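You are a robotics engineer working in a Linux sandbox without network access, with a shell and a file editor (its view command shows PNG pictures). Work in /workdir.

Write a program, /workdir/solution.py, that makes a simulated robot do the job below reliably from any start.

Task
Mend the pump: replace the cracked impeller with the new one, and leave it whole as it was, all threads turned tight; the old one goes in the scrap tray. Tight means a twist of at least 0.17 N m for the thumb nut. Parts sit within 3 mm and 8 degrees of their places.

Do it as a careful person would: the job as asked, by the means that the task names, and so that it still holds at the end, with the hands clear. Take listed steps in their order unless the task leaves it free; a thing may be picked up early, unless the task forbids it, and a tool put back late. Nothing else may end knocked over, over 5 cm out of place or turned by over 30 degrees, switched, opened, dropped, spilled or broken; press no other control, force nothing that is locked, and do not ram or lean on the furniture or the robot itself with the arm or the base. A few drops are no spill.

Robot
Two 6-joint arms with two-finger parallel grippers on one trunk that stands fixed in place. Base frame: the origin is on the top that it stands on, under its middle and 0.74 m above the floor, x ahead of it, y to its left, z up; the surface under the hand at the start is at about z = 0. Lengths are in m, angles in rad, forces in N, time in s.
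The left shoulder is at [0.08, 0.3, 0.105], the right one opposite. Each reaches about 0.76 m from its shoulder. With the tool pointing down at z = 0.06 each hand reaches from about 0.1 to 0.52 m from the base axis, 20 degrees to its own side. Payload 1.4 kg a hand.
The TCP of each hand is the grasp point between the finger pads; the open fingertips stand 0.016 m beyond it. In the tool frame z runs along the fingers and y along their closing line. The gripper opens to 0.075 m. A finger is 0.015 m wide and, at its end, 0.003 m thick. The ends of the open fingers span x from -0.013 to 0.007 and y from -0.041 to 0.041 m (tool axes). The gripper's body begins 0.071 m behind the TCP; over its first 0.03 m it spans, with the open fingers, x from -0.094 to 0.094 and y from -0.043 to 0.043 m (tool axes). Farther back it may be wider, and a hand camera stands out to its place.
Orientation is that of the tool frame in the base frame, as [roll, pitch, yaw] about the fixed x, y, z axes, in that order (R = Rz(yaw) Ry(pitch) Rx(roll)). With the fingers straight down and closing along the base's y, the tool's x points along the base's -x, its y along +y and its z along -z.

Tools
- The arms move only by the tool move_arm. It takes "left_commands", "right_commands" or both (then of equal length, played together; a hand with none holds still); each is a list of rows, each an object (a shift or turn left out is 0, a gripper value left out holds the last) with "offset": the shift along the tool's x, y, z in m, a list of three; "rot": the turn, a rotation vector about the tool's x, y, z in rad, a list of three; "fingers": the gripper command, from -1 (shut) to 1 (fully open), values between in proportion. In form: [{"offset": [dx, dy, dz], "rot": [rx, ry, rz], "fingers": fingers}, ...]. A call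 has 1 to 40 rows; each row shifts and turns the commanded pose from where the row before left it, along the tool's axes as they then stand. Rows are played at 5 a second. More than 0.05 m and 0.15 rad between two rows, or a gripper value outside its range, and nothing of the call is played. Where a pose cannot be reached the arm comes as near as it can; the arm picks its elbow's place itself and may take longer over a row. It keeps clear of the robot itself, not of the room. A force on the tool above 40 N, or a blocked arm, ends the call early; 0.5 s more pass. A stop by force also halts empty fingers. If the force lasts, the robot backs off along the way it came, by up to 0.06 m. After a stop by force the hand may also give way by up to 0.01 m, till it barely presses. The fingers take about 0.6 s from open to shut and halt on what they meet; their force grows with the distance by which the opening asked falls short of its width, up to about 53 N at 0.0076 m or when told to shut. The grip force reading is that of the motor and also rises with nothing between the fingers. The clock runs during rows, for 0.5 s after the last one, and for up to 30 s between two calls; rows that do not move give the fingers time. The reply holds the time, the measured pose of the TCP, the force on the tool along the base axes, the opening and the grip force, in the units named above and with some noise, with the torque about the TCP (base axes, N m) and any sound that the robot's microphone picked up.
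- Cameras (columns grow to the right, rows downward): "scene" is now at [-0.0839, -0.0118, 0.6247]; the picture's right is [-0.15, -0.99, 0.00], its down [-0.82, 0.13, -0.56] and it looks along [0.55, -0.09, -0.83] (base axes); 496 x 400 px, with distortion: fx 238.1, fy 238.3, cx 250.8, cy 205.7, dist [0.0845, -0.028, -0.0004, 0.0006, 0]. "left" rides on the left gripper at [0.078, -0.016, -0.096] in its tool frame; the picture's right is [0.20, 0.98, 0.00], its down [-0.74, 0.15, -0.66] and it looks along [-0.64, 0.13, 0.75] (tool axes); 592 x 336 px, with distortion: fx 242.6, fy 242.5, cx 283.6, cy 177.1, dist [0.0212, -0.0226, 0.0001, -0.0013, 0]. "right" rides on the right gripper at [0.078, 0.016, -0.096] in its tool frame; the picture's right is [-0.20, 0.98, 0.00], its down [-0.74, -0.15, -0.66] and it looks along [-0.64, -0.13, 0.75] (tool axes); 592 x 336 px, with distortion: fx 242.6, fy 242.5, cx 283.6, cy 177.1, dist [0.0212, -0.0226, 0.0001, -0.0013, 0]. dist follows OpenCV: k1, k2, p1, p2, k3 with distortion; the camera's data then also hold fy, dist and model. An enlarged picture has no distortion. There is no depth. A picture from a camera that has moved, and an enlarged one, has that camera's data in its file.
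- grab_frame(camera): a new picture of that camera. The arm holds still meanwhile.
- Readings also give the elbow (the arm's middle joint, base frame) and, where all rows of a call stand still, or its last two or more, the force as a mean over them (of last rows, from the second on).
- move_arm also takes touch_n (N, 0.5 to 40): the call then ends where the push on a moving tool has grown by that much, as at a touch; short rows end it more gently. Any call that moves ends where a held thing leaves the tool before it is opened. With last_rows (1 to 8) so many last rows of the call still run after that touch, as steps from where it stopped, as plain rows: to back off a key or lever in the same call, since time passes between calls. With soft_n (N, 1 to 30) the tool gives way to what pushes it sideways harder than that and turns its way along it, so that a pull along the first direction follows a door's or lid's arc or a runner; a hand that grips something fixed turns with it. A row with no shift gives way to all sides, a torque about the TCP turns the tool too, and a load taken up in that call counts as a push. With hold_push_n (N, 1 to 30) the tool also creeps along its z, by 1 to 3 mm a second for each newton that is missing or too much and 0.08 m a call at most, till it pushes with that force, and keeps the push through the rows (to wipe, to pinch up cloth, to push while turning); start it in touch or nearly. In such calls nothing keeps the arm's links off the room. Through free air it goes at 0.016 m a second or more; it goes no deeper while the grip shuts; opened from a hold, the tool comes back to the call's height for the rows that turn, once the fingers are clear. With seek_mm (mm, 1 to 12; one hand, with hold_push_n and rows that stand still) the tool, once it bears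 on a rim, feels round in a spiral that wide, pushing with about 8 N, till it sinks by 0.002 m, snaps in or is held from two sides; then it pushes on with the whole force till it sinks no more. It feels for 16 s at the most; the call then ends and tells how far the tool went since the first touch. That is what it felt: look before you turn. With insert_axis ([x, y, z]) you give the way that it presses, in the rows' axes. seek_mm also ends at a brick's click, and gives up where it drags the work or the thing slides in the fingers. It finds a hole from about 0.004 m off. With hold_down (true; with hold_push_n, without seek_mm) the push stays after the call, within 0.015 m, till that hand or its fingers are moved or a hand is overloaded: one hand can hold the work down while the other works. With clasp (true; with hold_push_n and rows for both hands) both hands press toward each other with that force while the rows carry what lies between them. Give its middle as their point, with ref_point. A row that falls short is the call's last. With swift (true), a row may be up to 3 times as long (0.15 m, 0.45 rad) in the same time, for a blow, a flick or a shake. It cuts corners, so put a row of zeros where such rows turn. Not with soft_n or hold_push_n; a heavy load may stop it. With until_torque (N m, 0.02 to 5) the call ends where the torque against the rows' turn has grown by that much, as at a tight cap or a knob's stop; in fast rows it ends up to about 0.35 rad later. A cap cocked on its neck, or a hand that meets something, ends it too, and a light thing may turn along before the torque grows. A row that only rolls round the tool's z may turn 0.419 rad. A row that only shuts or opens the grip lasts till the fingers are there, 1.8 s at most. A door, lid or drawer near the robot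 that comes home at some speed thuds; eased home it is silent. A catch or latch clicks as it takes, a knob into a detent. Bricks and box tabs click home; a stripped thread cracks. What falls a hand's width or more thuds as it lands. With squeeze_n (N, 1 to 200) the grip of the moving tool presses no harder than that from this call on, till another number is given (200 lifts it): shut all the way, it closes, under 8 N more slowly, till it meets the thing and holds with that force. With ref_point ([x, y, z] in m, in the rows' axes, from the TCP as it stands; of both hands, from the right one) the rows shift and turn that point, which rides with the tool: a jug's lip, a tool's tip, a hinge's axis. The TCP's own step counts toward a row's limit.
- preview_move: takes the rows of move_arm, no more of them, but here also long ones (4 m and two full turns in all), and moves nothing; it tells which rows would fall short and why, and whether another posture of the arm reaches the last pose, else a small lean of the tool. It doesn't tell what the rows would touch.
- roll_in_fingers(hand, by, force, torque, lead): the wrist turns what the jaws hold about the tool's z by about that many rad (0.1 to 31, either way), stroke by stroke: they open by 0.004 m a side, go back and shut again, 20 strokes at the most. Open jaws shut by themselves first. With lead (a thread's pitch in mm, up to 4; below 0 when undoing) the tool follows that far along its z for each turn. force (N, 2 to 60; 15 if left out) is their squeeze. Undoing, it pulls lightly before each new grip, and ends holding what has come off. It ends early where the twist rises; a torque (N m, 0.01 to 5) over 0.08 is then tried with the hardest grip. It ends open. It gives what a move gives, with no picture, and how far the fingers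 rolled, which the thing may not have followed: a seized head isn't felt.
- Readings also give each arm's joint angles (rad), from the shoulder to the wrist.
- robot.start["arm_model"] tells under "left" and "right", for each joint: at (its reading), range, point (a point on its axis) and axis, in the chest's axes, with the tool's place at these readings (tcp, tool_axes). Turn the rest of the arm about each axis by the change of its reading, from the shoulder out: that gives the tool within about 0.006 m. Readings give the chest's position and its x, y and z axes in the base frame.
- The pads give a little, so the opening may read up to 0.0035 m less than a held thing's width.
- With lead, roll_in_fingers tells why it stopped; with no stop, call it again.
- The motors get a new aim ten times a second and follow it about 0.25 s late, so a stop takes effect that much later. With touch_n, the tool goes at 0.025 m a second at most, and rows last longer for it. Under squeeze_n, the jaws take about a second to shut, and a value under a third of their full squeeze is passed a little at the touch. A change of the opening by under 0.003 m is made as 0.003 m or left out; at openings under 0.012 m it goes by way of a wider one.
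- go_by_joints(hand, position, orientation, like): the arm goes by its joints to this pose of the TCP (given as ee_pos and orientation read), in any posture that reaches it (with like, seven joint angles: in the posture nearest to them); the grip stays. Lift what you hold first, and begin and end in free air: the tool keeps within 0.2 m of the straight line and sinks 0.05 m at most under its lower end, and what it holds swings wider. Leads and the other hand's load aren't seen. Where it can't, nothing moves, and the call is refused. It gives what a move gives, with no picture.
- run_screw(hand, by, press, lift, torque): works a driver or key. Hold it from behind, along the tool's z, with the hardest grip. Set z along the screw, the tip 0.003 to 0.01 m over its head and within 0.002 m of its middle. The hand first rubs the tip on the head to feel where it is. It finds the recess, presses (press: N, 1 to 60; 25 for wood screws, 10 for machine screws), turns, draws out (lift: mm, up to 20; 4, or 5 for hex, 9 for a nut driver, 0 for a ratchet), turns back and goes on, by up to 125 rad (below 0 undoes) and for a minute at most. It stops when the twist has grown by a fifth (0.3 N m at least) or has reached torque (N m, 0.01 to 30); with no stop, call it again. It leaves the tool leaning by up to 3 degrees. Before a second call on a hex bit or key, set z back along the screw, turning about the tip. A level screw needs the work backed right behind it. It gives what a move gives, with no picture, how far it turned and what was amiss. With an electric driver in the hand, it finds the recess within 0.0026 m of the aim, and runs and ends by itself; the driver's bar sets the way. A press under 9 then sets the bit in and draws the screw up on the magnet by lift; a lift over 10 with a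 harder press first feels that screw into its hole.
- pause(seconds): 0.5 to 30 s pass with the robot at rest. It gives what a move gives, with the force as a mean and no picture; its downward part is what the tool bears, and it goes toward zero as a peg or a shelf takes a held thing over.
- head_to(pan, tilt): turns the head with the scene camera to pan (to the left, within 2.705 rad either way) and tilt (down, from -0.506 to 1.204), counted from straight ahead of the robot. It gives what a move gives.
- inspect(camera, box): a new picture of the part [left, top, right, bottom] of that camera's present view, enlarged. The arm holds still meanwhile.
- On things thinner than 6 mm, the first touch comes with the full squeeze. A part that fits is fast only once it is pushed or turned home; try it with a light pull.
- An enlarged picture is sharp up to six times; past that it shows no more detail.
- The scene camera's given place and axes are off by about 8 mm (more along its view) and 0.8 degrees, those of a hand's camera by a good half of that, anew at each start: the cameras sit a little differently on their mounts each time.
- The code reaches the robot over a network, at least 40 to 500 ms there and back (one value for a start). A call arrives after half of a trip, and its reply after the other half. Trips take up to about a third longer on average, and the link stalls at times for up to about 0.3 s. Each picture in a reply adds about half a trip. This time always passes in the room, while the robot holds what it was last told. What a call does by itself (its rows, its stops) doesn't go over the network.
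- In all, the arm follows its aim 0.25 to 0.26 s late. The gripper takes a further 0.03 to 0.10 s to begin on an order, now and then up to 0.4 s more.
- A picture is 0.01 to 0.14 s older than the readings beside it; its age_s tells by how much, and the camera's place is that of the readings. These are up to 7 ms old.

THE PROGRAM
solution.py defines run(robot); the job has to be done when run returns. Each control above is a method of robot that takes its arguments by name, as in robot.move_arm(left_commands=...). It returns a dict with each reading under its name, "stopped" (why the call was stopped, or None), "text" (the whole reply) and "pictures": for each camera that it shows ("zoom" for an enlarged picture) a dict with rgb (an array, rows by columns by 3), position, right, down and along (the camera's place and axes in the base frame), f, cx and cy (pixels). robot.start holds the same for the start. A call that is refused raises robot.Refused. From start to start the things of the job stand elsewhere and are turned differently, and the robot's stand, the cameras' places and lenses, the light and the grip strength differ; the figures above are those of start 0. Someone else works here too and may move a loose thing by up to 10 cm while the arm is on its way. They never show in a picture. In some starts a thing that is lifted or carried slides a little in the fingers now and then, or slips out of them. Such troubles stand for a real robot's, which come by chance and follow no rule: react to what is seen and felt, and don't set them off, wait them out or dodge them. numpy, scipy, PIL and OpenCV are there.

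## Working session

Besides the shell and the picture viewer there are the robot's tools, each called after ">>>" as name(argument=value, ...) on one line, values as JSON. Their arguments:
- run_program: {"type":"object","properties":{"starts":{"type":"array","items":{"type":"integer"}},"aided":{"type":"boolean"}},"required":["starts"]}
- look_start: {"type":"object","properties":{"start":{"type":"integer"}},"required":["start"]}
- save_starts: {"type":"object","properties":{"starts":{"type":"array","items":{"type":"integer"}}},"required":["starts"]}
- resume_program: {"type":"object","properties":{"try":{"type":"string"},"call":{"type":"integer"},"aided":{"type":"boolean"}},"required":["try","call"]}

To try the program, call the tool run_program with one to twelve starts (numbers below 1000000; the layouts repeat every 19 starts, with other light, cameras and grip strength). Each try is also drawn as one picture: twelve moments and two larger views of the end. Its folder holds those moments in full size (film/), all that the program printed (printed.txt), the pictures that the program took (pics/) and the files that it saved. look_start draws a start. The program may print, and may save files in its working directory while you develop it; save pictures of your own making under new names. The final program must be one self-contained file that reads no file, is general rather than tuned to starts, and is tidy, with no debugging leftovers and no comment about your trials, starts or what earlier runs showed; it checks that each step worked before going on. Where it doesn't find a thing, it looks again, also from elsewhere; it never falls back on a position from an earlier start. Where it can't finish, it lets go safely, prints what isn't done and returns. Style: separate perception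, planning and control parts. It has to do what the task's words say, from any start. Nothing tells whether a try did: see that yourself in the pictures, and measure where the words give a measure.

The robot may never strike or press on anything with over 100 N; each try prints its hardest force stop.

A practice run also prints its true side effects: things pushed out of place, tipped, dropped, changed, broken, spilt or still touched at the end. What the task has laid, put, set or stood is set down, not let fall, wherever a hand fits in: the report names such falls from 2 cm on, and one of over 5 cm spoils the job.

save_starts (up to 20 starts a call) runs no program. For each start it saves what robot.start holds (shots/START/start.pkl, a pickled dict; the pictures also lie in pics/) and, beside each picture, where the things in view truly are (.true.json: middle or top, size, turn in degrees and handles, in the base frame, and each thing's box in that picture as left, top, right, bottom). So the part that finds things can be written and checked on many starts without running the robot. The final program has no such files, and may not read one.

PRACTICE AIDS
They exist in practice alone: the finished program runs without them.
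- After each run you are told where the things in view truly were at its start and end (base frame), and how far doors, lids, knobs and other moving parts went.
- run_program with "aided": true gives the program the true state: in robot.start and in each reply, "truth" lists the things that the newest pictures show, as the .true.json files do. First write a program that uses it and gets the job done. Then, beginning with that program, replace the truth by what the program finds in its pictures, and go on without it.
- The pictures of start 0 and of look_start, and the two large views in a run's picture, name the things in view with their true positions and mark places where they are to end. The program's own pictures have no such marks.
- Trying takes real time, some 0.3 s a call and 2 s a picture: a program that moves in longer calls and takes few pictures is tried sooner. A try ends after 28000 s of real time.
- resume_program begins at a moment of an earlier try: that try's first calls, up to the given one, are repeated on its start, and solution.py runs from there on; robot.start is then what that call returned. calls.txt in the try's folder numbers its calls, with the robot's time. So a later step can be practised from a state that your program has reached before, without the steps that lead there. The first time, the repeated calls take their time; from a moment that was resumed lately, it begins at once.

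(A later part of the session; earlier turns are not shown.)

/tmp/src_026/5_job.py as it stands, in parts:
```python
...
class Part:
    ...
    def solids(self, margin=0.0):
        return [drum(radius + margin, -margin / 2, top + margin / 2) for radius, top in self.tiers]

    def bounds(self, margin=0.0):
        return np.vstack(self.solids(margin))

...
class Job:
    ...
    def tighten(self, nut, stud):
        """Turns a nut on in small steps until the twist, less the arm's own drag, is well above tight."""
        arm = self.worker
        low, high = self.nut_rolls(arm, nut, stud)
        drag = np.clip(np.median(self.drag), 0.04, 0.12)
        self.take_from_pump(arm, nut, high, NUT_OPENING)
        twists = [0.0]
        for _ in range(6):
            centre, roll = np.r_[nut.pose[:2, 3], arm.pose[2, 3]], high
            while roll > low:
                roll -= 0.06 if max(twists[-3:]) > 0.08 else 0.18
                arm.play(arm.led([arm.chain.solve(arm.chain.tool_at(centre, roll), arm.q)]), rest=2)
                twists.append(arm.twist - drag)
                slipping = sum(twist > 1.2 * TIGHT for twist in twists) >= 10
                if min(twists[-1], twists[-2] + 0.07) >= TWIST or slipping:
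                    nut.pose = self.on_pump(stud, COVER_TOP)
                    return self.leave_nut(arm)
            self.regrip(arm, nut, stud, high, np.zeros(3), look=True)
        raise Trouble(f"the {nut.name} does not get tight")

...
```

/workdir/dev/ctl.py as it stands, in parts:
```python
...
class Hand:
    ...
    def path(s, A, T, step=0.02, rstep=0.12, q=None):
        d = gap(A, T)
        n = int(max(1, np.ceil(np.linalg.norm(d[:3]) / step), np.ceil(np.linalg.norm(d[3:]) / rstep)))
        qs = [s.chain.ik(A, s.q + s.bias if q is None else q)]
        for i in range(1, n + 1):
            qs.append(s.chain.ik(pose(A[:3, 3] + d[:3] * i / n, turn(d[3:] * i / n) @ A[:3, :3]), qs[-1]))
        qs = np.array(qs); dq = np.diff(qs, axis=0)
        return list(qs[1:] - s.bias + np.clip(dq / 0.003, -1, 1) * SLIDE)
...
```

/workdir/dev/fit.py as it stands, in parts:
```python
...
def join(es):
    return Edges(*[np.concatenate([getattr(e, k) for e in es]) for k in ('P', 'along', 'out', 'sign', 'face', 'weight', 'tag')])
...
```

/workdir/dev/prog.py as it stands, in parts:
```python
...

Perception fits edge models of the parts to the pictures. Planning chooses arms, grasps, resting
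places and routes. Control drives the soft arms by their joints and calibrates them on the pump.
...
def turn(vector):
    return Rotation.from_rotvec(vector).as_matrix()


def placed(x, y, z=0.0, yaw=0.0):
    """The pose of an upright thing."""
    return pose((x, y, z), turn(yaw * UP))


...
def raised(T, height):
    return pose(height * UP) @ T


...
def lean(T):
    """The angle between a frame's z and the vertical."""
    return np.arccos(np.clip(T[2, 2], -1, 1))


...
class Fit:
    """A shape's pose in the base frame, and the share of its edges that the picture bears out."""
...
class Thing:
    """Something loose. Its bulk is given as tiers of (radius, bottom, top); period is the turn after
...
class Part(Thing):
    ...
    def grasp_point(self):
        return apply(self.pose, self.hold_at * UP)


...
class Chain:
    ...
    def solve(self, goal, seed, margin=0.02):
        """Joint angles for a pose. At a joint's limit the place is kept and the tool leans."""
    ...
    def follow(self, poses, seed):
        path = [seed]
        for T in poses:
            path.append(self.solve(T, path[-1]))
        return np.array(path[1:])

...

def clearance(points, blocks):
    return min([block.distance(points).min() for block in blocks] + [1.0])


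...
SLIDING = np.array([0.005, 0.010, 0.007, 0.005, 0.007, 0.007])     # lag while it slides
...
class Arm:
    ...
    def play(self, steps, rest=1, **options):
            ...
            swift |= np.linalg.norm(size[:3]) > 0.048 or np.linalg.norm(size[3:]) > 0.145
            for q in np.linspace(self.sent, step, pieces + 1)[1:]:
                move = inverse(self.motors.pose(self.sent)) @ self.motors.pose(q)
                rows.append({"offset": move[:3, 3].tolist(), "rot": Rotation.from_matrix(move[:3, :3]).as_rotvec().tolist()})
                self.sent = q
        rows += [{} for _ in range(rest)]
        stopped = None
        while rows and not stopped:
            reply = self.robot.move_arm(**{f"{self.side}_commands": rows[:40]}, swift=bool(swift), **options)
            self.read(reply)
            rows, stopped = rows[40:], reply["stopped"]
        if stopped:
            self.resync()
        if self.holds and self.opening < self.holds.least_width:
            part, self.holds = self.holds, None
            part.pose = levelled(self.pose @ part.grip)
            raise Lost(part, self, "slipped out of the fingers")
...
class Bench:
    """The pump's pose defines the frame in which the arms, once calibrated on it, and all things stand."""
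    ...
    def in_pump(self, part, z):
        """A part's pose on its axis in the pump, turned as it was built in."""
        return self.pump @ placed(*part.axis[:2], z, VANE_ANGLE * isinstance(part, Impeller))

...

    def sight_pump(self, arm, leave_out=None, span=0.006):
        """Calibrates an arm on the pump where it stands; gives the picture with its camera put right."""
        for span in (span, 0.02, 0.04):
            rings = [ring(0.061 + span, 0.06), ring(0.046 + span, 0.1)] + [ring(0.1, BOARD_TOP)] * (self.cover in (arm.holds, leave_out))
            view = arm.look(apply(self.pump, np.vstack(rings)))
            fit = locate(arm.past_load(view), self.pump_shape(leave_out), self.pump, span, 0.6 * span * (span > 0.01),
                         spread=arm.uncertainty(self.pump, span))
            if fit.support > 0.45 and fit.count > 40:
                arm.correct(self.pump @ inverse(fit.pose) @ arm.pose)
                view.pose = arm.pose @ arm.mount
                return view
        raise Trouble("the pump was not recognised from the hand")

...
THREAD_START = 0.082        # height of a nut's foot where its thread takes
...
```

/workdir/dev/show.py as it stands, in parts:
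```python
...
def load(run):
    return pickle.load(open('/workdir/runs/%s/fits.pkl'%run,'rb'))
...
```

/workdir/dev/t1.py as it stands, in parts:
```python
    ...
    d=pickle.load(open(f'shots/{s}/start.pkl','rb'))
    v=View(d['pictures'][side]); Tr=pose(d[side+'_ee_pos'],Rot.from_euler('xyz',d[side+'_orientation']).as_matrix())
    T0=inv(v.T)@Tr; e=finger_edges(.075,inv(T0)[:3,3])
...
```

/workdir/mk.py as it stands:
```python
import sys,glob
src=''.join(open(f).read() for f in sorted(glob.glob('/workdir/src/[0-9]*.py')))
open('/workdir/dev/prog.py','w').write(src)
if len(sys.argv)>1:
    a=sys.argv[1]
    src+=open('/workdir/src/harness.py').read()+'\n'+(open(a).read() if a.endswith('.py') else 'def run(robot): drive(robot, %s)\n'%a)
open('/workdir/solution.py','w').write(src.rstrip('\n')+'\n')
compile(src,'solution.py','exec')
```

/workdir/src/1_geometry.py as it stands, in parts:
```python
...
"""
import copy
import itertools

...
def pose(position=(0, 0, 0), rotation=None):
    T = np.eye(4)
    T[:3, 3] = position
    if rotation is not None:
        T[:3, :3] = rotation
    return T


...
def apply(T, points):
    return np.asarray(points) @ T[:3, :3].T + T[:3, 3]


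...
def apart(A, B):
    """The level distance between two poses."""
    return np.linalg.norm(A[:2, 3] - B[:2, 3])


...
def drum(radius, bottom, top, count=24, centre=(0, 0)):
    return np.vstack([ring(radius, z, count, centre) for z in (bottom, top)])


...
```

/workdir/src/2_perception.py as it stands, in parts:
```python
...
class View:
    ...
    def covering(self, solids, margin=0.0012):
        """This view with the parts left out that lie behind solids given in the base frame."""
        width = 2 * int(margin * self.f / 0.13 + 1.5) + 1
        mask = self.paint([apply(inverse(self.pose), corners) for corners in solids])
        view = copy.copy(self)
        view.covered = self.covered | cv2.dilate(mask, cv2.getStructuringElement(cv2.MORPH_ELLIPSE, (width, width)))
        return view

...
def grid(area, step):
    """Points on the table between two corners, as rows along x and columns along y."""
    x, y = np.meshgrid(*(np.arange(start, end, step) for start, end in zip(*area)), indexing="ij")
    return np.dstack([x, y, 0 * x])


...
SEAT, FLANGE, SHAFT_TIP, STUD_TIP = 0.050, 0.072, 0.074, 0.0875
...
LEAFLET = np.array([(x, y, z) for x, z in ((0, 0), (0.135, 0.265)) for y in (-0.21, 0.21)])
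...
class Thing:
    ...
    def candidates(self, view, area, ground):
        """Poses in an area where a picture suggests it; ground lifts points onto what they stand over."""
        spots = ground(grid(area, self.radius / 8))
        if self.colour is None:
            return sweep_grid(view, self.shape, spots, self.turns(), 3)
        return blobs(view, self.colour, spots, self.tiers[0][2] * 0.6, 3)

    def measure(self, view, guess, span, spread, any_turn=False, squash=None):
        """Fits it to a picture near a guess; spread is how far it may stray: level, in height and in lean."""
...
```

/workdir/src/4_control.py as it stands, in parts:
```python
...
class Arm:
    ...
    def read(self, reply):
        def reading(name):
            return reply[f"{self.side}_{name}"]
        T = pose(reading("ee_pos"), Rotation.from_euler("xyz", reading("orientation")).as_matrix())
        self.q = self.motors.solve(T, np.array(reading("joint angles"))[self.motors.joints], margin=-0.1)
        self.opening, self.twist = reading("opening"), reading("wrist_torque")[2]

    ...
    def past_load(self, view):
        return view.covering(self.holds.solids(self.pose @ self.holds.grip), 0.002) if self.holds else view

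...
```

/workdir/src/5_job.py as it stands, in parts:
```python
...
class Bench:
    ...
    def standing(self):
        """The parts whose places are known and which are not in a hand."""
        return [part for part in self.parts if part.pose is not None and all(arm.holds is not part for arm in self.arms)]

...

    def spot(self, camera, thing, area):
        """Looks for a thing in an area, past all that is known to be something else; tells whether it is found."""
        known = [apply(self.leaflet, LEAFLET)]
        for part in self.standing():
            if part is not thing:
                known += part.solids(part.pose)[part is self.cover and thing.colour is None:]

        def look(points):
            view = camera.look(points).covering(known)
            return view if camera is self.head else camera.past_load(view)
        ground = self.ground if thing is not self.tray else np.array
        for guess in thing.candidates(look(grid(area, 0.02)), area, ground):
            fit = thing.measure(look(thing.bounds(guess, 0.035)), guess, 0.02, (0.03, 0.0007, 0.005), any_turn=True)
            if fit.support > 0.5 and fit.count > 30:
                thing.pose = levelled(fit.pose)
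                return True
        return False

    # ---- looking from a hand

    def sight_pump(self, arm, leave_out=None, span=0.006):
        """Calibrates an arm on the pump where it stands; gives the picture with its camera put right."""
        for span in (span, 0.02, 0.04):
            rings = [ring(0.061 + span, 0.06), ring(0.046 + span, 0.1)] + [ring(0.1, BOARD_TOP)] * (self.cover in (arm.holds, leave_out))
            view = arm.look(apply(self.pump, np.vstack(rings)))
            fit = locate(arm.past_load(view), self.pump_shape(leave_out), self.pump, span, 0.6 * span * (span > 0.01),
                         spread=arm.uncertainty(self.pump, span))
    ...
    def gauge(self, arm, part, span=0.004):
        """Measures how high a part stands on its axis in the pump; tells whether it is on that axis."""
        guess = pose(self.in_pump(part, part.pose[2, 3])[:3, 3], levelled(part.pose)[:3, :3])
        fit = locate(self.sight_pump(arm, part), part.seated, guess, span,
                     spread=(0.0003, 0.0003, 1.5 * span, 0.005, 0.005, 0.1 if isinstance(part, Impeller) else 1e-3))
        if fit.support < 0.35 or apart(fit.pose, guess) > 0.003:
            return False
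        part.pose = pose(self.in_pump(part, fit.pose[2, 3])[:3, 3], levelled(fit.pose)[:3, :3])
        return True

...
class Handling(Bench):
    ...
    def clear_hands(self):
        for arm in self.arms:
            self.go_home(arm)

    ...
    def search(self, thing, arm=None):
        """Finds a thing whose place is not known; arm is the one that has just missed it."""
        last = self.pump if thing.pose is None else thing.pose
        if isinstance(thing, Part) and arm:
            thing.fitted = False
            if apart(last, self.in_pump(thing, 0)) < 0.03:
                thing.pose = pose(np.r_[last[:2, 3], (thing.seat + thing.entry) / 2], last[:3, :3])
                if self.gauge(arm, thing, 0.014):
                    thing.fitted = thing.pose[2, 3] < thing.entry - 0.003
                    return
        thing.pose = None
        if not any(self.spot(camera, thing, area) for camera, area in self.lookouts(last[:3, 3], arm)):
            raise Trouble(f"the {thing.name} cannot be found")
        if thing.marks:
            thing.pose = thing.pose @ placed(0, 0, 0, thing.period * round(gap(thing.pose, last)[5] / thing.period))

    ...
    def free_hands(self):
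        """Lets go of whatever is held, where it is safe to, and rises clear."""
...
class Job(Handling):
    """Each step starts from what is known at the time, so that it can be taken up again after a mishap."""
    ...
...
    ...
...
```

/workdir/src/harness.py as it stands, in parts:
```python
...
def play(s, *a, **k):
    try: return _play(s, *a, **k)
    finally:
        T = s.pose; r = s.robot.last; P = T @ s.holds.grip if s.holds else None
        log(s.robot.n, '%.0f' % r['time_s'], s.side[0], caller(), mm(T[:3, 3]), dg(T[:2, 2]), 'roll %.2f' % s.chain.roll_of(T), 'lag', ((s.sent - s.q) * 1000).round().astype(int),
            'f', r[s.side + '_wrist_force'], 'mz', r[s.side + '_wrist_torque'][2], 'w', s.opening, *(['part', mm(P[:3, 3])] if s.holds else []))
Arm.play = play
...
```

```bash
                return self.release(arm, nut, NUT_OPENING)
            self.drag.append(arm.twist)
            self.regrip(arm, nut, high, trim, starting or strokes % 3 == 0 or left < 2 * (high - low), SLIPPING)
        raise Trouble(f"the {nut.name} does not run down its stud")

    def turn_tight(self, arm, nut, high, low):
        """Turns a nut on in small steps; tells whether the twist, less the arm's own drag, got well above tight."""
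        drag = np.clip(np.median(self.drag), 0.04, 0.12)
        centre, roll, twists = np.r_[nut.pose[:2, 3], arm.pose[2, 3]], high, [0.0]
        while roll > low:
            roll -= 0.06 if max(twists[-3:]) > 0.08 else 0.18
            arm.play(arm.led([arm.chain.solve(arm.chain.tool_at(centre, roll), arm.q)]), rest=2)
            twists.append(arm.twist - drag)
            slipping = sum(twist > 1.2 * TIGHT for twist in twists) >= 10
            if min(twists[-1], twists[-2] + 0.07) >= TWIST or slipping:
                return True
        return False

    def tighten(self, nut):
        arm = self.worker
        low, high = self.nut_rolls(arm, nut)
        self.take_from_pump(arm, nut, high, NUT_OPENING)
        for _ in range(6):
            if self.turn_tight(arm, nut, high, low):
                self.release(arm, nut, NUT_OPENING)
                if not self.gauge(arm, nut) or nut.pose[2, 3] > nut.seat + 0.0025:
                    raise Trouble(f"the {nut.name} is not seen down on the cover")
                return
            self.regrip(arm, nut, high, np.zeros(3), look=True)
        raise Trouble(f"the {nut.name} does not get tight")

    # ---- the cover and the impellers

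    def take_by_the_middle(self, arm, part):
        above = self.in_pump(part, part.entry + part.hold_at)[:3, 3]
        tool, _ = best_grasp(arm.chain, above, 0.016, hand_points(part.open_width), self.blocks(arm, pump=False))
        self.take_from_pump(arm, part, arm.chain.roll_of(tool), part.open_width)

    def draw_out(self, arm, part, most_force):
        self.take_by_the_middle(arm, part)
        chain = arm.chain.carrying(part.grip)
        arm.slide(chain, raised(part.pose, part.entry + 0.006 - part.pose[2, 3]), most_force)
        if chain.pose(arm.q)[2, 3] < part.entry:
            raise Trouble(f"the {part.name} is stuck")
        part.fitted = False

    def take_off_cover(self):
        if self.cover.fitted:
            self.draw_out(self.worker, self.cover, 20)
        self.put_aside(self.worker, self.cover)

    def scrap_old(self):
        if self.old_in_tray():
            return
        arm = self.arm_for(self.old.grasp_point() + 0.03 * UP, self.tray.pose[:3, 3] + 0.06 * UP)
        if self.old.fitted:
            self.draw_out(arm, self.old, 33)
        else:
            self.fetch(arm, self.old)
        for _ in range(3):
            self.carry_over(arm, self.tray.pose[:3, 3], TRAY_TOP + 0.018)
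            if self.regard(arm, self.tray, 0.02):
                break
            self.search(self.tray, arm)
        self.set_down(arm, self.tray.pose[:3, 3] * (1, 1, 0) + TRAY_FLOOR * UP, [self.tray])
        if not self.regard(arm, self.tray, 0.01):
            raise Lost(self.tray, arm, "is no longer where it stood")
        if not self.old_in_tray():
            raise Trouble(f"the {self.old.name} is not in the tray")

    def best_entry(self, arm, part, grip):
        """The cost of the best pose in which a part with this grip can meet the pump, and that pose."""
        points, blocks, choices = hand_points(part.open_width), self.blocks(arm, pump=False), []
        for yaw in np.arange(0, 2 * np.pi - 0.01, part.period):
            contact = self.in_pump(part, part.entry) @ placed(0, 0, 0, yaw)
            tool = raised(contact, 0.005) @ inverse(grip)
            strain = 100 * max(abs(arm.chain.roll_of(tool)) - MOST_ROLL + 0.15, 0) + 3 * (part is self.cover and yaw > 0)
            choices.append((strain + (grasp_cost(arm.chain, tool, 0.01, points, blocks) if strain < 20 else 1e3), contact))
        return min(choices, key=lambda choice: choice[0])

    def install(self, arm, part):
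        """Fits a part and sees that it is home."""
        if part.fitted:
            self.take_by_the_middle(arm, part)
            arm.shut(FIRM)
            self.press_home(arm)
            part.pose = levelled(arm.pose @ part.grip)
        else:
            self.fetch(arm, part, lambda T: self.best_entry(arm, part, inverse(T) @ levelled(part.pose))[0])
            self.mate(arm, self.best_entry(arm, part, part.grip)[1])
        self.release(arm, part)
        if not self.gauge(arm, part, 0.006):
            raise Lost(part, arm, "is not seen in its place")
        if part.pose[2, 3] > part.seat + 0.002:
            raise Trouble(f"the {part.name} is not home")
        part.pose[2, 3] = part.seat

    def fit_new(self):
        self.install(self.arm_for(self.new.grasp_point() + 0.02 * UP, self.pump[:3, 3] + 0.12 * UP), self.new)

    # ---- the whole

    def steps(self):
        return ([("find the pump and the parts", self.survey)]
                + [(f"take off {nut.name}", self.unscrew, nut) for nut in self.nuts]
                + [("take off the cover", self.take_off_cover), ("put the cracked impeller in the tray", self.scrap_old),
                   ("fit the new impeller", self.fit_new), ("put the cover on", self.install, self.worker_or_none(), self.cover)][:3]
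                + [("put the cover on", lambda: self.install(self.worker, self.cover))]
                + [(f"screw on {nut.name}", self.screw_on, nut) for nut in self.nuts]
                + [(f"tighten {nut.name}", self.tighten, nut) for nut in self.nuts[::-1]]
                + [("clear the hands", self.clear_hands)])

    def carry_out(self, step, *args):
        """Does a step; after a mishap it frees the hands, finds what is lost and takes the step up again."""
        lost = None
        for tries in itertools.count(1):
            try:
                if tries > 1:
                    self.free_hands()
                if lost:
                    self.search(lost.thing, lost.arm)
                    lost = None
                return step(*args)
            except Trouble as trouble:
                if tries == 5 or lost and not isinstance(trouble, Lost):
                    raise
                print(f"{trouble}; trying again")
                lost = trouble if isinstance(trouble, Lost) else None
EOF
python - <<'EOF'
s=open('/workdir/src/5_job.py').read()
s=s.replace('''("fit the new impeller", self.fit_new), ("put the cover on", self.install, self.worker_or_none(), self.cover)][:3]
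                + [("put the cover on", lambda: self.install(self.worker, self.cover))]''','''("fit the new impeller", self.fit_new), ("put the cover on", lambda: self.install(self.worker, self.cover))]''')
open('/workdir/src/5_job.py','w').write(s)
s=open('/workdir/src/2_perception.py').read()
s=s.replace('''for y in (-0.21, 0.21)])
''','''for y in (-0.21, 0.21)])
LEAFLET_LEAN = np.arctan2(LEAFLET[2, 0], LEAFLET[2, 2])
''')
open('/workdir/src/2_perception.py','w').write(s)
s=open('/workdir/src/harness.py').read()
a=s.index('def true_survey'); b=s.index('CLASSES =')
s=s[:a]+s[b:]
s=s.replace("(Job, Arm, Head, Part, Chain, Block, Shape, View)","(Job, Arm, Head, Nut, Cover, Tray, Impeller, NewImpeller, Chain, Block, Shape, View)")
a=s.index('    l.robot.start = dict('); b=s.index('def drive(')
s=s[:a]+'    return job\n'+s[b:]
s=s.replace("Saver(open('ck_%s.pkl' % k, 'wb')).dump((job, job.robot.n, job.robot.start.get('arm_model')))","Saver(open('ck_%s.pkl' % k, 'wb')).dump((job, job.head.robot.n, None))")
s=s.replace("log('CHECKPOINT', k, 'call', job.robot.n)","log('CHECKPOINT', k, 'call', job.head.robot.n)")
s=s.replace("log('=== STEP', k, name); step(*args); checkpoint(job, k)","log('=== STEP', k, name); job.carry_out(step, *args); checkpoint(job, k)")
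s=s.replace("def mm(v)","_print = print\ndef print(*a): log('PRINT', *a); _print(*a)\ndef mm(v)",1)
s=s.replace("log(traceback.format_exc()); print(traceback.format_exc()[-400:])","log(traceback.format_exc()); _print('step', k, traceback.format_exc()[-250:])")
s=s.replace("    job = restore(robot, ck)","    k = None\n    job = restore(robot, ck)")
s=s.replace("('wrapper', 'glide', 'run', '<lambda>', 'drive')","('wrapper', 'glide', 'run', '<lambda>', 'drive', 'measure', 'carry_out', '<genexpr>')")
open('/workdir/src/harness.py','w').write(s)
s=open('/workdir/dev/ck.py').read()
s=s.replace("(Job, Arm, Head, Part, Chain, Block, Shape, View)","(Job, Arm, Head, Nut, Cover, Tray, Impeller, NewImpeller, Chain, Block, Shape, View)")
open('/workdir/dev/ck.py','w').write(s)
EOF
python mk.py "last=14" && python -c "
import sys; sys.path.insert(0,'dev'); import prog; print('ok')"; python -m pyflakes dev/prog.py 2>&1 | head
```

```text
ok
python3.13: No module named pyflakes
```

```bash
cd /workdir && cat > dev/ed.py <<'EOF'
class E:
    def __init__(s,path): s.path='/workdir/'+path; s.s=open(s.path).read()
    def rep(s,a,b):
        assert s.s.count(a)==1,(s.s.count(a),a)
        s.s=s.s.replace(a,b); open(s.path,'w').write(s.s); return s
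    def between(s,a,b,new):
        i=s.s.index(a); j=s.s.index(b,i) if b else len(s.s)
        s.s=s.s[:i]+new+s.s[j:]; open(s.path,'w').write(s.s); return s
EOF
python - <<'EOF'
import sys; sys.path.insert(0,'dev')
from ed import E
E('src/1_geometry.py').rep("import copy\n","import contextlib\nimport copy\n")
j=E('src/5_job.py')
j.between('    def spot(self','    # ---- looking from a hand','''    def spot(self, camera, thing, area):
        """Looks for a thing in an area, past all that is known to be something else; tells whether it is found."""
        afar = camera is self.head
        known = [apply(self.leaflet, LEAFLET)] + [apply(self.pump, drum(0.05, SEAT, FLANGE))] * afar
        for part in self.standing():
            if part is not thing:
                known += [solid for solid in part.solids(part.pose) if np.ptp(solid[:, 2]) > 0.0045 or afar]

        def look(points):
            view = camera.look(points).covering(known)
            return view if afar else camera.past_load(view)
        ground = np.array if thing is self.tray else self.ground
        for guess in thing.candidates(look(grid(area, 0.02)), area, ground):
            fit = thing.measure(look(thing.bounds(guess, 0.035)), guess, 0.02, (0.03, 0.0005, 0.004) if afar else (0.03, 0.008, 0.06), True)
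            if fit.support > 0.5 and fit.count > 30 and fit.pose[2, 3] > ground(fit.pose[None, :3, 3] * (1, 1, 0))[0, 2] - 0.004:
                thing.pose = fit.pose
                return True
        return False

''')
j.rep("if fit.support < 0.35 or apart(fit.pose, guess) > 0.003:","if fit.support < 0.35 or apart(fit.pose, guess) > 0.003 or fit.pose[2, 3] < part.seat - 0.003:")
j.rep('''                if self.gauge(arm, thing, 0.014):
                    thing.fitted = thing.pose[2, 3] < thing.entry - 0.003
                    return
''','''                with contextlib.suppress(Trouble):
                    if self.gauge(arm, thing, 0.014):
                        thing.fitted = thing.pose[2, 3] < thing.entry - 0.003
                        return
''')
j.rep("def turn_tight(self, arm, nut, high, low):","def turn_tight(self, arm, nut, high, low, twists):")
j.rep("centre, roll, twists = np.r_[nut.pose[:2, 3], arm.pose[2, 3]], high, [0.0]","centre, roll = np.r_[nut.pose[:2, 3], arm.pose[2, 3]], high")
j.rep("""        for _ in range(6):
            if self.turn_tight(arm, nut, high, low):""","""        twists = [0.0]
        for _ in range(6):
            if self.turn_tight(arm, nut, high, low, twists):""")
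open('src/5_job.py','a').write('''

def run(robot):
    job = Job(robot)
    steps = job.steps()
    for k, (name, step, *args) in enumerate(steps):
        try:
            job.carry_out(step, *args)
        except (Trouble, robot.Refused) as trouble:
            print(f"Stopped, because {trouble}. Not done: {'; '.join(name for name, *_ in steps[k:])}.")
            with contextlib.suppress(Trouble, robot.Refused):
                job.free_hands()
                job.clear_hands()
            return
    print("The pump is mended.")
''')
EOF
python mk.py "last=0"
```

```text
(no output)
```

>>> run_program(starts=[1,7], aided=true)

```text
start 1: the program crashed; ended at 0 s after 0 calls; force stops 0; side effects: none; picture: runs/027_start1/film.png
truly, at the start (base frame, m): new impeller middle [0.302, 0.117, 0.019], turned -180.0 degrees; pump cover middle [0.28, -0.048, 0.085], turned -90.0 degrees; thumb nut middle [0.321, -0.048, 0.084], turned -90.0 degrees; thumb nut middle [0.259, -0.012, 0.084], turned -90.0 degrees; thumb nut middle [0.26, -0.084, 0.084], turned -90.0 degrees; scrap top [0.192, -0.225, 0.004], turned -115.0 degrees; scrap tray middle [0.192, -0.225, 0.014], turned -115.0 degrees; pump leaflet middle [0.554, -0.077, 0.133], turned -98.0 degrees
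truly, at the end (base frame, m): new impeller middle [0.302, 0.117, 0.019], turned -180.0 degrees; pump cover middle [0.28, -0.048, 0.085], turned -90.0 degrees; thumb nut middle [0.321, -0.048, 0.084], turned -90.0 degrees; thumb nut middle [0.259, -0.012, 0.084], turned -90.0 degrees; thumb nut middle [0.26, -0.084, 0.084], turned -90.0 degrees; scrap top [0.192, -0.225, 0.004], turned -115.0 degrees; scrap tray middle [0.192, -0.225, 0.014], turned -115.0 degrees; pump leaflet middle [0.554, -0.077, 0.133], turned -98.0 degrees
Traceback (most recent call last):
  File "solution.py", line 1809, in drive
    log('=== STEP', k, name); job.carry_out(step, *args); checkpoint(job, k)
    ~~~^^^^^^^^^^^^^^^^^^^^^
  File "solution.py", line 1741, in log
    with open('log.txt', 'a') as f: print(*a, file=f)
                                    ~~~~~^^^^^^^^^^^^
TypeError: print() got an unexpected keyword argument 'file'

During handling of the above exception, another exception occurred:

Traceback (most recent call last):
  File "solution.py", line 1816, in run
    def run(robot): drive(robot, last=0)
                    ~~~~~^^^^^^^^^^^^^^^
  File "solution.py", line 1812, in drive
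    log(traceback.format_exc()); _print('step', k, traceback.format_exc()[-250:])
    ~~~^^^^^^^^^^^^^^^^^^^^^^^^
  File "solution.py", line 1741, in log
    with open('log.txt', 'a') as f: print(*a, file=f)
                                    ~~~~~^^^^^^^^^^^^
TypeError: print() got an unexpected keyword argument 'file'

start 7: the program crashed; ended at 0 s after 0 calls; force stops 0; side effects: none; picture: runs/027_start7/film.png
truly, at the start (base frame, m): new impeller middle [0.34, 0.152, 0.019], turned -116.0 degrees; pump cover middle [0.28, -0.048, 0.085], turned -90.0 degrees; thumb nut middle [0.321, -0.048, 0.084], turned -90.0 degrees; thumb nut middle [0.259, -0.012, 0.084], turned -90.0 degrees; thumb nut middle [0.26, -0.084, 0.084], turned -90.0 degrees; scrap top [0.28, -0.272, 0.004], turned -99.0 degrees; scrap tray middle [0.28, -0.272, 0.014], turned -99.0 degrees; pump leaflet middle [0.485, -0.172, 0.133], turned -100.0 degrees
truly, at the end (base frame, m): new impeller middle [0.34, 0.152, 0.019], turned -116.0 degrees; pump cover middle [0.28, -0.048, 0.085], turned -90.0 degrees; thumb nut middle [0.321, -0.048, 0.084], turned -90.0 degrees; thumb nut middle [0.259, -0.012, 0.084], turned -90.0 degrees; thumb nut middle [0.26, -0.084, 0.084], turned -90.0 degrees; scrap top [0.28, -0.272, 0.004], turned -99.0 degrees; scrap tray middle [0.28, -0.272, 0.014], turned -99.0 degrees; pump leaflet middle [0.485, -0.172, 0.133], turned -100.0 degrees
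Traceback (most recent call last):
  File "solution.py", line 1809, in drive
    log('=== STEP', k, name); job.carry_out(step, *args); checkpoint(job, k)
    ~~~^^^^^^^^^^^^^^^^^^^^^
  File "solution.py", line 1741, in log
    with open('log.txt', 'a') as f: print(*a, file=f)
                                    ~~~~~^^^^^^^^^^^^
TypeError: print() got an unexpected keyword argument 'file'

During handling of the above exception, another exception occurred:

Traceback (most recent call last):
  File "solution.py", line 1816, in run
    def run(robot): drive(robot, last=0)
                    ~~~~~^^^^^^^^^^^^^^^
  File "solution.py", line 1812, in drive
    log(traceback.format_exc()); _print('step', k, traceback.format_exc()[-250:])
    ~~~^^^^^^^^^^^^^^^^^^^^^^^^
  File "solution.py", line 1741, in log
    with open('log.txt', 'a') as f: print(*a, file=f)
                                    ~~~~~^^^^^^^^^^^^
TypeError: print() got an unexpected keyword argument 'file'
```

```bash
cd /workdir && sed -i "s/as f: print(\*a, file=f)/as f: _print(*a, file=f)/" src/harness.py && cat > dev/smoke.py <<'EOF'
"""python dev/smoke.py start [fault...]: runs the job on a kinematic fake robot with perfect perception"""
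import sys,pickle,json,glob,time,inspect as ins
sys.path.insert(0,'/workdir/dev')
import prog
from prog import *
np.set_printoptions(precision=3,suppress=True)
N=int(sys.argv[1]); FAULTS=dict(a.split('=') for a in sys.argv[2:])
start=pickle.load(open(f'/workdir/shots/{N}/start.pkl','rb'))
tr={t['name']:t for f in glob.glob(f'/workdir/shots/{N}/pics/*scene.true.json') for t in (lambda d:d if isinstance(d,list) else d.get('things',d))(json.load(open(f)))}
at=lambda n,dy=0: placed(*tr[n].get('centre',tr[n].get('middle'))[:2],0,np.radians(tr[n].get('yaw',0)+dy))
class Fake:
    class Refused(Exception): pass
    def __init__(s): s.start=start; s.n=0; s.job=None; s.worst=(1,None); s.lean=(0,None)
    def setup(s,job):
        s.job=job; s.cmd={a.side:a.pose for a in job.arms}; s.q={a.side:a.q for a in job.arms}; s.w={a.side:.075 for a in job.arms}
    def reply(s):
        r={'stopped':None}
        for a in s.job.arms:
            T=a.motors.pose(s.q[a.side]); j=np.zeros(7); j[a.motors.joints]=s.q[a.side]
            names=[f.function for f in ins.stack(0)]
            r.update({a.side+'_ee_pos':T[:3,3],a.side+'_orientation':Rotation.from_matrix(T[:3,:3]).as_euler('xyz'),a.side+'_joint angles':j,a.side+'_opening':s.w[a.side],a.side+'_wrist_torque':[0,0,.5 if 'turn_tight' in names else .07]})
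        return r
    def move_arm(s,**k):
        s.n+=1; names=[f.function for f in ins.stack(0)]
        for a in s.job.arms:
            rows=k.get(a.side+'_commands')
            if rows is None: continue
            assert 1<=len(rows)<=40
            for row in rows:
                o,r=np.array(row.get('offset',[0,0,0.])),np.array(row.get('rot',[0,0,0.]))
                assert np.linalg.norm(o)<=(.15 if k.get('swift') else .05) and np.linalg.norm(r)<=(.45 if k.get('swift') else .15),(o,r,names)
                s.cmd[a.side]=s.cmd[a.side]@pose(o,turn(r))
                if 'fingers' in row:
                    w=(row['fingers']+1)/2*.075
                    near=min([p for p in s.job.parts if p.pose is not None],key=lambda p:np.linalg.norm(p.grasp_point()-s.cmd[a.side][:3,3]))
                    s.w[a.side]=max(w,(a.holds or near).width-.001) if w==0 else w
            q=a.motors.solve(s.cmd[a.side],s.q[a.side] if np.abs(a.sent-s.q[a.side]).max()<.05 else a.sent)
            d=q-s.q[a.side]; q=s.q[a.side]+np.sign(d)*np.maximum(np.abs(d)-SLIDING,0)
            if a.holds:
                p=a.holds; P=a.motors.pose(q)@p.grip
                floor=(THREAD_START if isinstance(p,Nut) and not p.fitted else p.seat) if apart(P,s.job.in_pump(p,0))<.008 else s.job.ground(P[None,:3,3]*(1,1,0))[0,2]
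                if P[2,3]<floor: q=a.motors.solve(raised(a.motors.pose(q),floor-P[2,3]),q)
            s.q[a.side]=q
            if 'grip' in names or 'hover' in names:
                l=np.degrees(np.arccos(-a.motors.pose(q)[2,2]))
                if l>s.lean[0]: s.lean=(round(l,1),names[2:6])
            if a.holds and FAULTS.get('drop','?') in a.holds.name and 'travel' in names: FAULTS.pop('drop'); s.w[a.side]=0
        return s.reply()
    def go_by_joints(s,hand,position,orientation):
        s.cmd[hand]=pose(position,Rotation.from_euler('xyz',orientation).as_matrix()); return s.reply()
    def inspect(s,camera,box):
        assert box[2]>box[0] and box[3]>box[1]; return {'pictures':{'zoom':start['pictures'][camera]}}
    def grab_frame(s,camera): return {'pictures':{camera:start['pictures'][camera]}}
    def head_to(s,pan,tilt): pass
robot=Fake(); MISSES=[int(FAULTS.get('miss',0))]
def locate(view,shape,guess,*a,**k):
    f=ins.stack(0); names=[x.function for x in f]; me=f[1].frame.f_locals
    if 'spot' in names:
        if MISSES[0]>0 and 'survey' not in names: MISSES[0]-=1; return Fit(guess,0,0)
        t=me['self']; return Fit(at('scrap tray') if t is robot.job.tray else at('new impeller') if t is robot.job.new else LAST.get(t,guess),.9,99)
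    if 'pick_up' in names and 'regard' in names and FAULTS.get('move','?') in me['self'].name:
        FAULTS.pop('move'); LAST[me['self']]=guess; return Fit(guess,0,0)
    if 'gauge' in names and 'sight_pump' not in names and 'search' in names: return Fit(guess,float(FAULTS.get('inplace',0)),99)
    if 'gauge' in names and 'sight_pump' not in names and 'install' in names: return Fit(raised(guess,me['part'].seat-guess[2,3]),.9,99)
    return Fit(guess,.9,99)
LAST={}
prog.locate=locate; prog.best_turn=lambda v,m,T,p:T
Thing.candidates=lambda s,v,area,g:[pose(g(grid(area,.1))[0,0]*(1,1,0))]
def find_pump(s): s.pump=at('pump cover',90); s.leaflet=at('pump leaflet',90)@pose((-.096+.028,0,0))
Bench.find_pump=find_pump
_init=Job.__init__
def init(s,r): _init(s,r); r.setup(s)
Job.__init__=init
_route=route
def route2(chain,q,goal,points,blocks,**k):
    legs=_route(chain,q,goal,points,blocks,**k); qs=chain.follow([T for l in legs for T in l],q)
    c=min(clearance(apply(chain.pose(x),points),blocks) for x in qs[:-1]) if len(qs)>1 else 1
    if c<robot.worst[0]: robot.worst=(round(c,4),[x.function for x in ins.stack(0)][2:5])
    return legs
prog.route=route2
_co=Job.carry_out
def co(s,step,*a):
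    _co(s,step,*a)
    if FAULTS.get('v'): print(step.__name__,robot.n,[x.side for x in s.away],robot.worst,robot.lean); robot.worst=(1,None); robot.lean=(0,None)
Job.carry_out=co
t=time.time(); run(robot); print(N,'calls',robot.n,'%.0fs'%(time.time()-t),'clearance',robot.worst,'lean',robot.lean)
EOF
python mk.py "last=0"; head -c 400 shots/1/pics/*scene.true.json | tr -d '\n '; echo; python dev/smoke.py 1 v=1
```

```text
{"time_s":0.0,"things":[{"name":"newimpeller","centre":[0.302,0.117,0.019],"size":[0.055,0.048,0.039],"yaw":-180.0,"tilt":0,"foot_top_z":[0.0,0.039],"box":[164,225,182,242]},{"name":"pumpcover","centre":[0.28,-0.048,0.085],"size":[0.1,0.1,0.025],"yaw":-90.0,"tilt":0,"foot_top_z":[0.072,0.097],"box":[205,202,236,229]},{"name":"thumbnut","centre":
survey 0 [] (1, None) (0, None)
unscrew 42 ['right'] (np.float64(0.0193), ['carry_over', 'set_down', 'put_aside']) (np.float64(0.1), ['shut', 'close_on', 'grip', 'take_from_pump'])
unscrew 83 ['right'] (np.float64(0.018), ['take_from_pump', 'unscrew', 'carry_out']) (np.float64(0.2), ['glide', 'move', 'grip', 'take_from_pump'])
unscrew 123 ['right'] (np.float64(0.0197), ['carry_over', 'set_down', 'put_aside']) (np.float64(0.1), ['shut', 'close_on', 'grip', 'take_from_pump'])
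take_off_cover 140 ['right'] (np.float64(0.0182), ['take_from_pump', 'take_by_the_middle', 'draw_out']) (np.float64(0.1), ['glide', 'move', 'grip', 'take_from_pump'])
scrap_old 162 ['right'] (np.float64(0.0176), ['carry_over', 'scrap_old', 'carry_out']) (np.float64(0.2), ['glide', 'move', 'grip', 'take_from_pump'])
the new impeller would not go on; trying again
the new impeller would not go on; trying again
the new impeller would not go on; trying again
the new impeller would not go on; trying again
Stopped, because the new impeller would not go on. Not done: fit the new impeller; put the cover on; screw on thumb nut 1; screw on thumb nut 2; screw on thumb nut 3; tighten thumb nut 3; tighten thumb nut 2; tighten thumb nut 1; clear the hands.
1 calls 709 24s clearance (np.float64(0.0142), ['mate', 'install', 'fit_new']) lean (np.float64(1.4), ['glide', 'move', 'hover', 'mate'])
```

```bash
cd /workdir && python - <<'EOF'
import sys; sys.path.insert(0,'dev')
from ed import E
E('dev/smoke.py').rep("if P[2,3]<floor: q=a.motors.solve(raised(a.motors.pose(q),floor-P[2,3]),q)","""if P[2,3]<floor and 'slide' in names: q=a.motors.solve(raised(a.motors.pose(s.q[a.side]),floor-(a.motors.pose(s.q[a.side])@p.grip)[2,3]),q)
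                elif P[2,3]<floor: q=a.motors.solve(raised(a.motors.pose(q),floor-P[2,3]),q)""")
EOF
(for s in 0 1 2 3 4 5 6 7 8 9; do python dev/smoke.py $s; done > /tmp/s1.txt 2>&1 &  for s in 10 11 12 13 14 15 16 17 18; do python dev/smoke.py $s; done > /tmp/s2.txt 2>&1; wait); cat /tmp/s1.txt /tmp/s2.txt | sed 's/np.float64//g' | grep -v "is mended" | cut -c1-200
```

```text
the new impeller would not go on; trying again
the new impeller would not go on; trying again
the new impeller would not go on; trying again
the new impeller would not go on; trying again
Stopped, because the new impeller would not go on. Not done: fit the new impeller; put the cover on; screw on thumb nut 1; screw on thumb nut 2; screw on thumb nut 3; tighten thumb nut 3; tighten thum
0 calls 687 24s clearance ((0.0145), ['mate', 'install', 'fit_new']) lean ((0.9), ['glide', 'move', 'hover', 'mate'])
the new impeller would not go on; trying again
the new impeller would not go on; trying again
the new impeller would not go on; trying again
the new impeller would not go on; trying again
Stopped, because the new impeller would not go on. Not done: fit the new impeller; put the cover on; screw on thumb nut 1; screw on thumb nut 2; screw on thumb nut 3; tighten thumb nut 3; tighten thum
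1 calls 694 25s clearance ((0.0142), ['mate', 'install', 'fit_new']) lean ((0.6), ['settle', 'hover', 'mate', 'install'])
/workdir/dev/smoke.py:46: RuntimeWarning: invalid value encountered in arccos
  l=np.degrees(np.arccos(-a.motors.pose(q)[2,2]))
the new impeller would not go on; trying again
the new impeller would not go on; trying again
the new impeller would not go on; trying again
the new impeller would not go on; trying again
Stopped, because the new impeller would not go on. Not done: fit the new impeller; put the cover on; screw on thumb nut 1; screw on thumb nut 2; screw on thumb nut 3; tighten thumb nut 3; tighten thum
2 calls 706 26s clearance ((0.0141), ['carry_over', 'scrap_old', 'carry_out']) lean ((0.9), ['glide', 'move', 'hover', 'mate'])
the cover would not go on; trying again
the cover would not go on; trying again
the cover would not go on; trying again
the cover would not go on; trying again
Stopped, because the cover would not go on. Not done: put the cover on; screw on thumb nut 1; screw on thumb nut 2; screw on thumb nut 3; tighten thumb nut 3; tighten thumb nut 2; tighten thumb nut 1;
3 calls 1010 28s clearance ((0.0145), ['mate', 'install', 'fit_new']) lean ((1.5), ['glide', 'move', 'hover', 'mate'])
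the new impeller would not go on; trying again
the new impeller would not go on; trying again
the new impeller would not go on; trying again
the new impeller would not go on; trying again
Stopped, because the new impeller would not go on. Not done: fit the new impeller; put the cover on; screw on thumb nut 1; screw on thumb nut 2; screw on thumb nut 3; tighten thumb nut 3; tighten thum
4 calls 706 25s clearance ((0.0145), ['mate', 'install', 'fit_new']) lean ((1.0), ['glide', 'move', 'hover', 'mate'])
the cover would not go on; trying again
the cover would not go on; trying again
the cover would not go on; trying again
the cover would not go on; trying again
Stopped, because the cover would not go on. Not done: put the cover on; screw on thumb nut 1; screw on thumb nut 2; screw on thumb nut 3; tighten thumb nut 3; tighten thumb nut 2; tighten thumb nut 1;
5 calls 1014 27s clearance ((0.0139), ['take_from_pump', 'unscrew', 'carry_out']) lean ((1.5), ['glide', 'move', 'hover', 'mate'])
the new impeller would not go on; trying again
the new impeller would not go on; trying again
the new impeller would not go on; trying again
the new impeller would not go on; trying again
Stopped, because the new impeller would not go on. Not done: fit the new impeller; put the cover on; screw on thumb nut 1; screw on thumb nut 2; screw on thumb nut 3; tighten thumb nut 3; tighten thum
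6 calls 711 26s clearance ((0.0145), ['mate', 'install', 'fit_new']) lean ((0.8), ['settle', 'hover', 'mate', 'install'])
the cover would not go on; trying again
the cover would not go on; trying again
the cover would not go on; trying again
the cover would not go on; trying again
Stopped, because the cover would not go on. Not done: put the cover on; screw on thumb nut 1; screw on thumb nut 2; screw on thumb nut 3; tighten thumb nut 3; tighten thumb nut 2; tighten thumb nut 1;
7 calls 1027 26s clearance ((0.0139), ['take_from_pump', 'unscrew', 'carry_out']) lean ((1.5), ['glide', 'move', 'hover', 'mate'])
the new impeller would not go on; trying again
the new impeller would not go on; trying again
the new impeller would not go on; trying again
the new impeller would not go on; trying again
Stopped, because the new impeller would not go on. Not done: fit the new impeller; put the cover on; screw on thumb nut 1; screw on thumb nut 2; screw on thumb nut 3; tighten thumb nut 3; tighten thum
8 calls 707 26s clearance ((0.0152), ['carry_over', 'set_down', 'put_aside']) lean ((0.9), ['glide', 'move', 'hover', 'mate'])
/workdir/dev/smoke.py:46: RuntimeWarning: invalid value encountered in arccos
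  l=np.degrees(np.arccos(-a.motors.pose(q)[2,2]))
the new impeller would not go on; trying again
the new impeller would not go on; trying again
the new impeller would not go on; trying again
the new impeller would not go on; trying again
Stopped, because the new impeller would not go on. Not done: fit the new impeller; put the cover on; screw on thumb nut 1; screw on thumb nut 2; screw on thumb nut 3; tighten thumb nut 3; tighten thum
9 calls 714 26s clearance ((0.0143), ['take_from_pump', 'unscrew', 'carry_out']) lean ((1.0), ['settle', 'hover', 'mate', 'install'])
the new impeller would not go on; trying again
the new impeller would not go on; trying again
the new impeller would not go on; trying again
the new impeller would not go on; trying again
Stopped, because the new impeller would not go on. Not done: fit the new impeller; put the cover on; screw on thumb nut 1; screw on thumb nut 2; screw on thumb nut 3; tighten thumb nut 3; tighten thum
10 calls 706 26s clearance ((0.0146), ['mate', 'install', 'fit_new']) lean ((0.9), ['glide', 'move', 'hover', 'mate'])
the new impeller would not go on; trying again
the new impeller would not go on; trying again
the new impeller would not go on; trying again
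the new impeller would not go on; trying again
Stopped, because the new impeller would not go on. Not done: fit the new impeller; put the cover on; screw on thumb nut 1; screw on thumb nut 2; screw on thumb nut 3; tighten thumb nut 3; tighten thum
11 calls 688 25s clearance ((0.0138), ['take_from_pump', 'unscrew', 'carry_out']) lean ((0.9), ['glide', 'move', 'hover', 'mate'])
the cover would not go on; trying again
the cover would not go on; trying again
the cover would not go on; trying again
the cover would not go on; trying again
Stopped, because the cover would not go on. Not done: put the cover on; screw on thumb nut 1; screw on thumb nut 2; screw on thumb nut 3; tighten thumb nut 3; tighten thumb nut 2; tighten thumb nut 1;
12 calls 974 26s clearance ((0.0138), ['pick_up', 'fetch', 'install']) lean ((1.7), ['glide', 'move', 'hover', 'mate'])
the cover would not go on; trying again
the cover would not go on; trying again
the cover would not go on; trying again
the cover would not go on; trying again
Stopped, because the cover would not go on. Not done: put the cover on; screw on thumb nut 1; screw on thumb nut 2; screw on thumb nut 3; tighten thumb nut 3; tighten thumb nut 2; tighten thumb nut 1;
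13 calls 1056 28s clearance ((0.0132), ['mate', 'install', 'fit_new']) lean ((1.6), ['glide', 'move', 'hover', 'mate'])
/workdir/dev/smoke.py:46: RuntimeWarning: invalid value encountered in arccos
  l=np.degrees(np.arccos(-a.motors.pose(q)[2,2]))
the cover would not go on; trying again
the cover would not go on; trying again
the cover would not go on; trying again
the cover would not go on; trying again
Stopped, because the cover would not go on. Not done: put the cover on; screw on thumb nut 1; screw on thumb nut 2; screw on thumb nut 3; tighten thumb nut 3; tighten thumb nut 2; tighten thumb nut 1;
14 calls 1052 27s clearance ((0.0134), ['mate', 'install', 'fit_new']) lean ((1.6), ['glide', 'move', 'hover', 'mate'])
the cover would not go on; trying again
the cover would not go on; trying again
the cover would not go on; trying again
the cover would not go on; trying again
Stopped, because the cover would not go on. Not done: put the cover on; screw on thumb nut 1; screw on thumb nut 2; screw on thumb nut 3; tighten thumb nut 3; tighten thumb nut 2; tighten thumb nut 1;
15 calls 1008 28s clearance ((0.0145), ['mate', 'install', 'fit_new']) lean ((1.5), ['glide', 'move', 'hover', 'mate'])
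the new impeller would not go on; trying again
the new impeller would not go on; trying again
the new impeller would not go on; trying again
the new impeller would not go on; trying again
Stopped, because the new impeller would not go on. Not done: fit the new impeller; put the cover on; screw on thumb nut 1; screw on thumb nut 2; screw on thumb nut 3; tighten thumb nut 3; tighten thum
16 calls 707 25s clearance ((0.0134), ['mate', 'install', 'fit_new']) lean ((1.0), ['settle', 'hover', 'mate', 'install'])
the new impeller would not go on; trying again
the new impeller would not go on; trying again
the new impeller would not go on; trying again
the new impeller would not go on; trying again
Stopped, because the new impeller would not go on. Not done: fit the new impeller; put the cover on; screw on thumb nut 1; screw on thumb nut 2; screw on thumb nut 3; tighten thumb nut 3; tighten thum
17 calls 715 25s clearance ((0.0139), ['take_from_pump', 'unscrew', 'carry_out']) lean ((1.0), ['glide', 'move', 'hover', 'mate'])
the new impeller would not go on; trying again
the new impeller would not go on; trying again
the new impeller would not go on; trying again
the new impeller would not go on; trying again
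Stopped, because the new impeller would not go on. Not done: fit the new impeller; put the cover on; screw on thumb nut 1; screw on thumb nut 2; screw on thumb nut 3; tighten thumb nut 3; tighten thum
18 calls 694 26s clearance ((0.0149), ['carry_over', 'set_down', 'put_aside']) lean ((0.9), ['glide', 'move', 'hover', 'mate'])
```

```bash
cd /workdir && python - <<'EOF'
import sys; sys.path.insert(0,'dev')
from ed import E
E('dev/smoke.py').rep("""if P[2,3]<floor and 'slide' in names: q=a.motors.solve(raised(a.motors.pose(s.q[a.side]),floor-(a.motors.pose(s.q[a.side])@p.grip)[2,3]),q)""","""if 'slide' in names: q=a.motors.solve(raised(a.motors.pose(s.q[a.side]),max(floor,P[2,3])-(a.motors.pose(s.q[a.side])@p.grip)[2,3]),q)""").rep("np.arccos(-a.motors.pose(q)[2,2])","np.arccos(min(1,-a.motors.pose(q)[2,2]))")
EOF
cat > smoke.sh <<'EOF'
#!/bin/bash
# smoke.sh "args" "args" ... : two at a time, short output
printf '%s\n' "$@" | xargs -P2 -I{} sh -c 'python /workdir/dev/smoke.py {} 2>&1 | tail -5 | sed "s/np.float64//g; s/[][(),'"'"']//g" | cut -c1-140 | tr "\n" "|"; echo'
EOF
chmod +x smoke.sh; ./smoke.sh 0 3 "7 drop=cover inplace=1" "12 drop=nut" "5 move=new miss=9" "9 drop=cracked"
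```

```text
the new impeller would not go on; trying again|the new impeller would not go on; trying again|the new impeller would not go on; trying again|Stopped because the new impeller would not go on. Not done: fit the new impeller; put the cover on; screw on thumb nut 1; screw on thumb nut|0 calls 717 25s clearance 0.0145 mate install fit_new lean 0.9 settle hover mate install|
the new impeller would not go on; trying again|the new impeller would not go on; trying again|the new impeller would not go on; trying again|Stopped because the new impeller would not go on. Not done: fit the new impeller; put the cover on; screw on thumb nut 1; screw on thumb nut|3 calls 736 27s clearance 0.0145 mate install fit_new lean 1.1 settle hover mate install|
the new impeller would not go on; trying again|the new impeller would not go on; trying again|the new impeller would not go on; trying again|Stopped because the new impeller would not go on. Not done: fit the new impeller; put the cover on; screw on thumb nut 1; screw on thumb nut|7 calls 694 25s clearance 0.0139 take_from_pump unscrew carry_out lean 0.9 settle hover mate install|
the new impeller would not go on; trying again|the new impeller would not go on; trying again|the new impeller would not go on; trying again|Stopped because the new impeller would not go on. Not done: fit the new impeller; put the cover on; screw on thumb nut 1; screw on thumb nut|12 calls 715 25s clearance 0.0145 mate install fit_new lean 1.3 glide move hover mate|
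the new impeller would not go on; trying again|the new impeller would not go on; trying again|the new impeller would not go on; trying again|Stopped because the new impeller would not go on. Not done: fit the new impeller; put the cover on; screw on thumb nut 1; screw on thumb nut|5 calls 631 26s clearance 0.0139 take_from_pump unscrew carry_out lean 0.8 settle hover mate install|
the new impeller would not go on; trying again|the new impeller would not go on; trying again|the new impeller would not go on; trying again|Stopped because the new impeller would not go on. Not done: fit the new impeller; put the cover on; screw on thumb nut 1; screw on thumb nut|9 calls 747 30s clearance -0.0184 pick_up fetch scrap_old lean 1.0 settle hover mate install|
```

```bash
cd /workdir && python - <<'EOF'
import sys; sys.path.insert(0,'dev')
from ed import E
E('dev/smoke.py').rep("if apart(P,s.job.in_pump(p,0))<.008","if apart(a.motors.pose(s.q[a.side])@p.grip if 'slide' in names else P,s.job.in_pump(p,0))<.008")
EOF
./smoke.sh 0 3
```

```text
the cover would not go on; trying again|the cover would not go on; trying again|the cover would not go on; trying again|Stopped because the cover would not go on. Not done: put the cover on; screw on thumb nut 1; screw on thumb nut 2; screw on thumb nut 3; tig|0 calls 1070 28s clearance 0.0148 take_from_pump unscrew carry_out lean 1.6 glide move hover mate|
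the cover would not go on; trying again|the cover would not go on; trying again|the cover would not go on; trying again|Stopped because the cover would not go on. Not done: put the cover on; screw on thumb nut 1; screw on thumb nut 2; screw on thumb nut 3; tig|3 calls 1010 30s clearance 0.0145 mate install fit_new lean 1.5 glide move hover mate|
```

```bash
cd /workdir && sed 's/^t=time.time(); run(robot)/_ph=Handling.press_home\ndef ph(s,arm):\n    a=(arm.pose@arm.holds.grip)[:3,3]-s.pump[:3,3]; _ph(s,arm); print(arm.holds.name,a*1e3,((arm.pose@arm.holds.grip)[:3,3]-s.pump[:3,3])*1e3)\nHandling.press_home=ph\nt=time.time(); run(robot)/' dev/smoke.py > /tmp/sm.py; python /tmp/sm.py 0 | head -4
```

```text
new impeller [-0.426 -0.686 66.751] [-0.426 -0.686 50.   ]
cover [-4.746 -4.438 86.982] [-4.746 -4.438 73.677]
cover [-4.746 -4.438 86.982] [-4.746 -4.438 73.677]
cover [-4.746 -4.438 86.982] [-4.746 -4.438 73.677]
```

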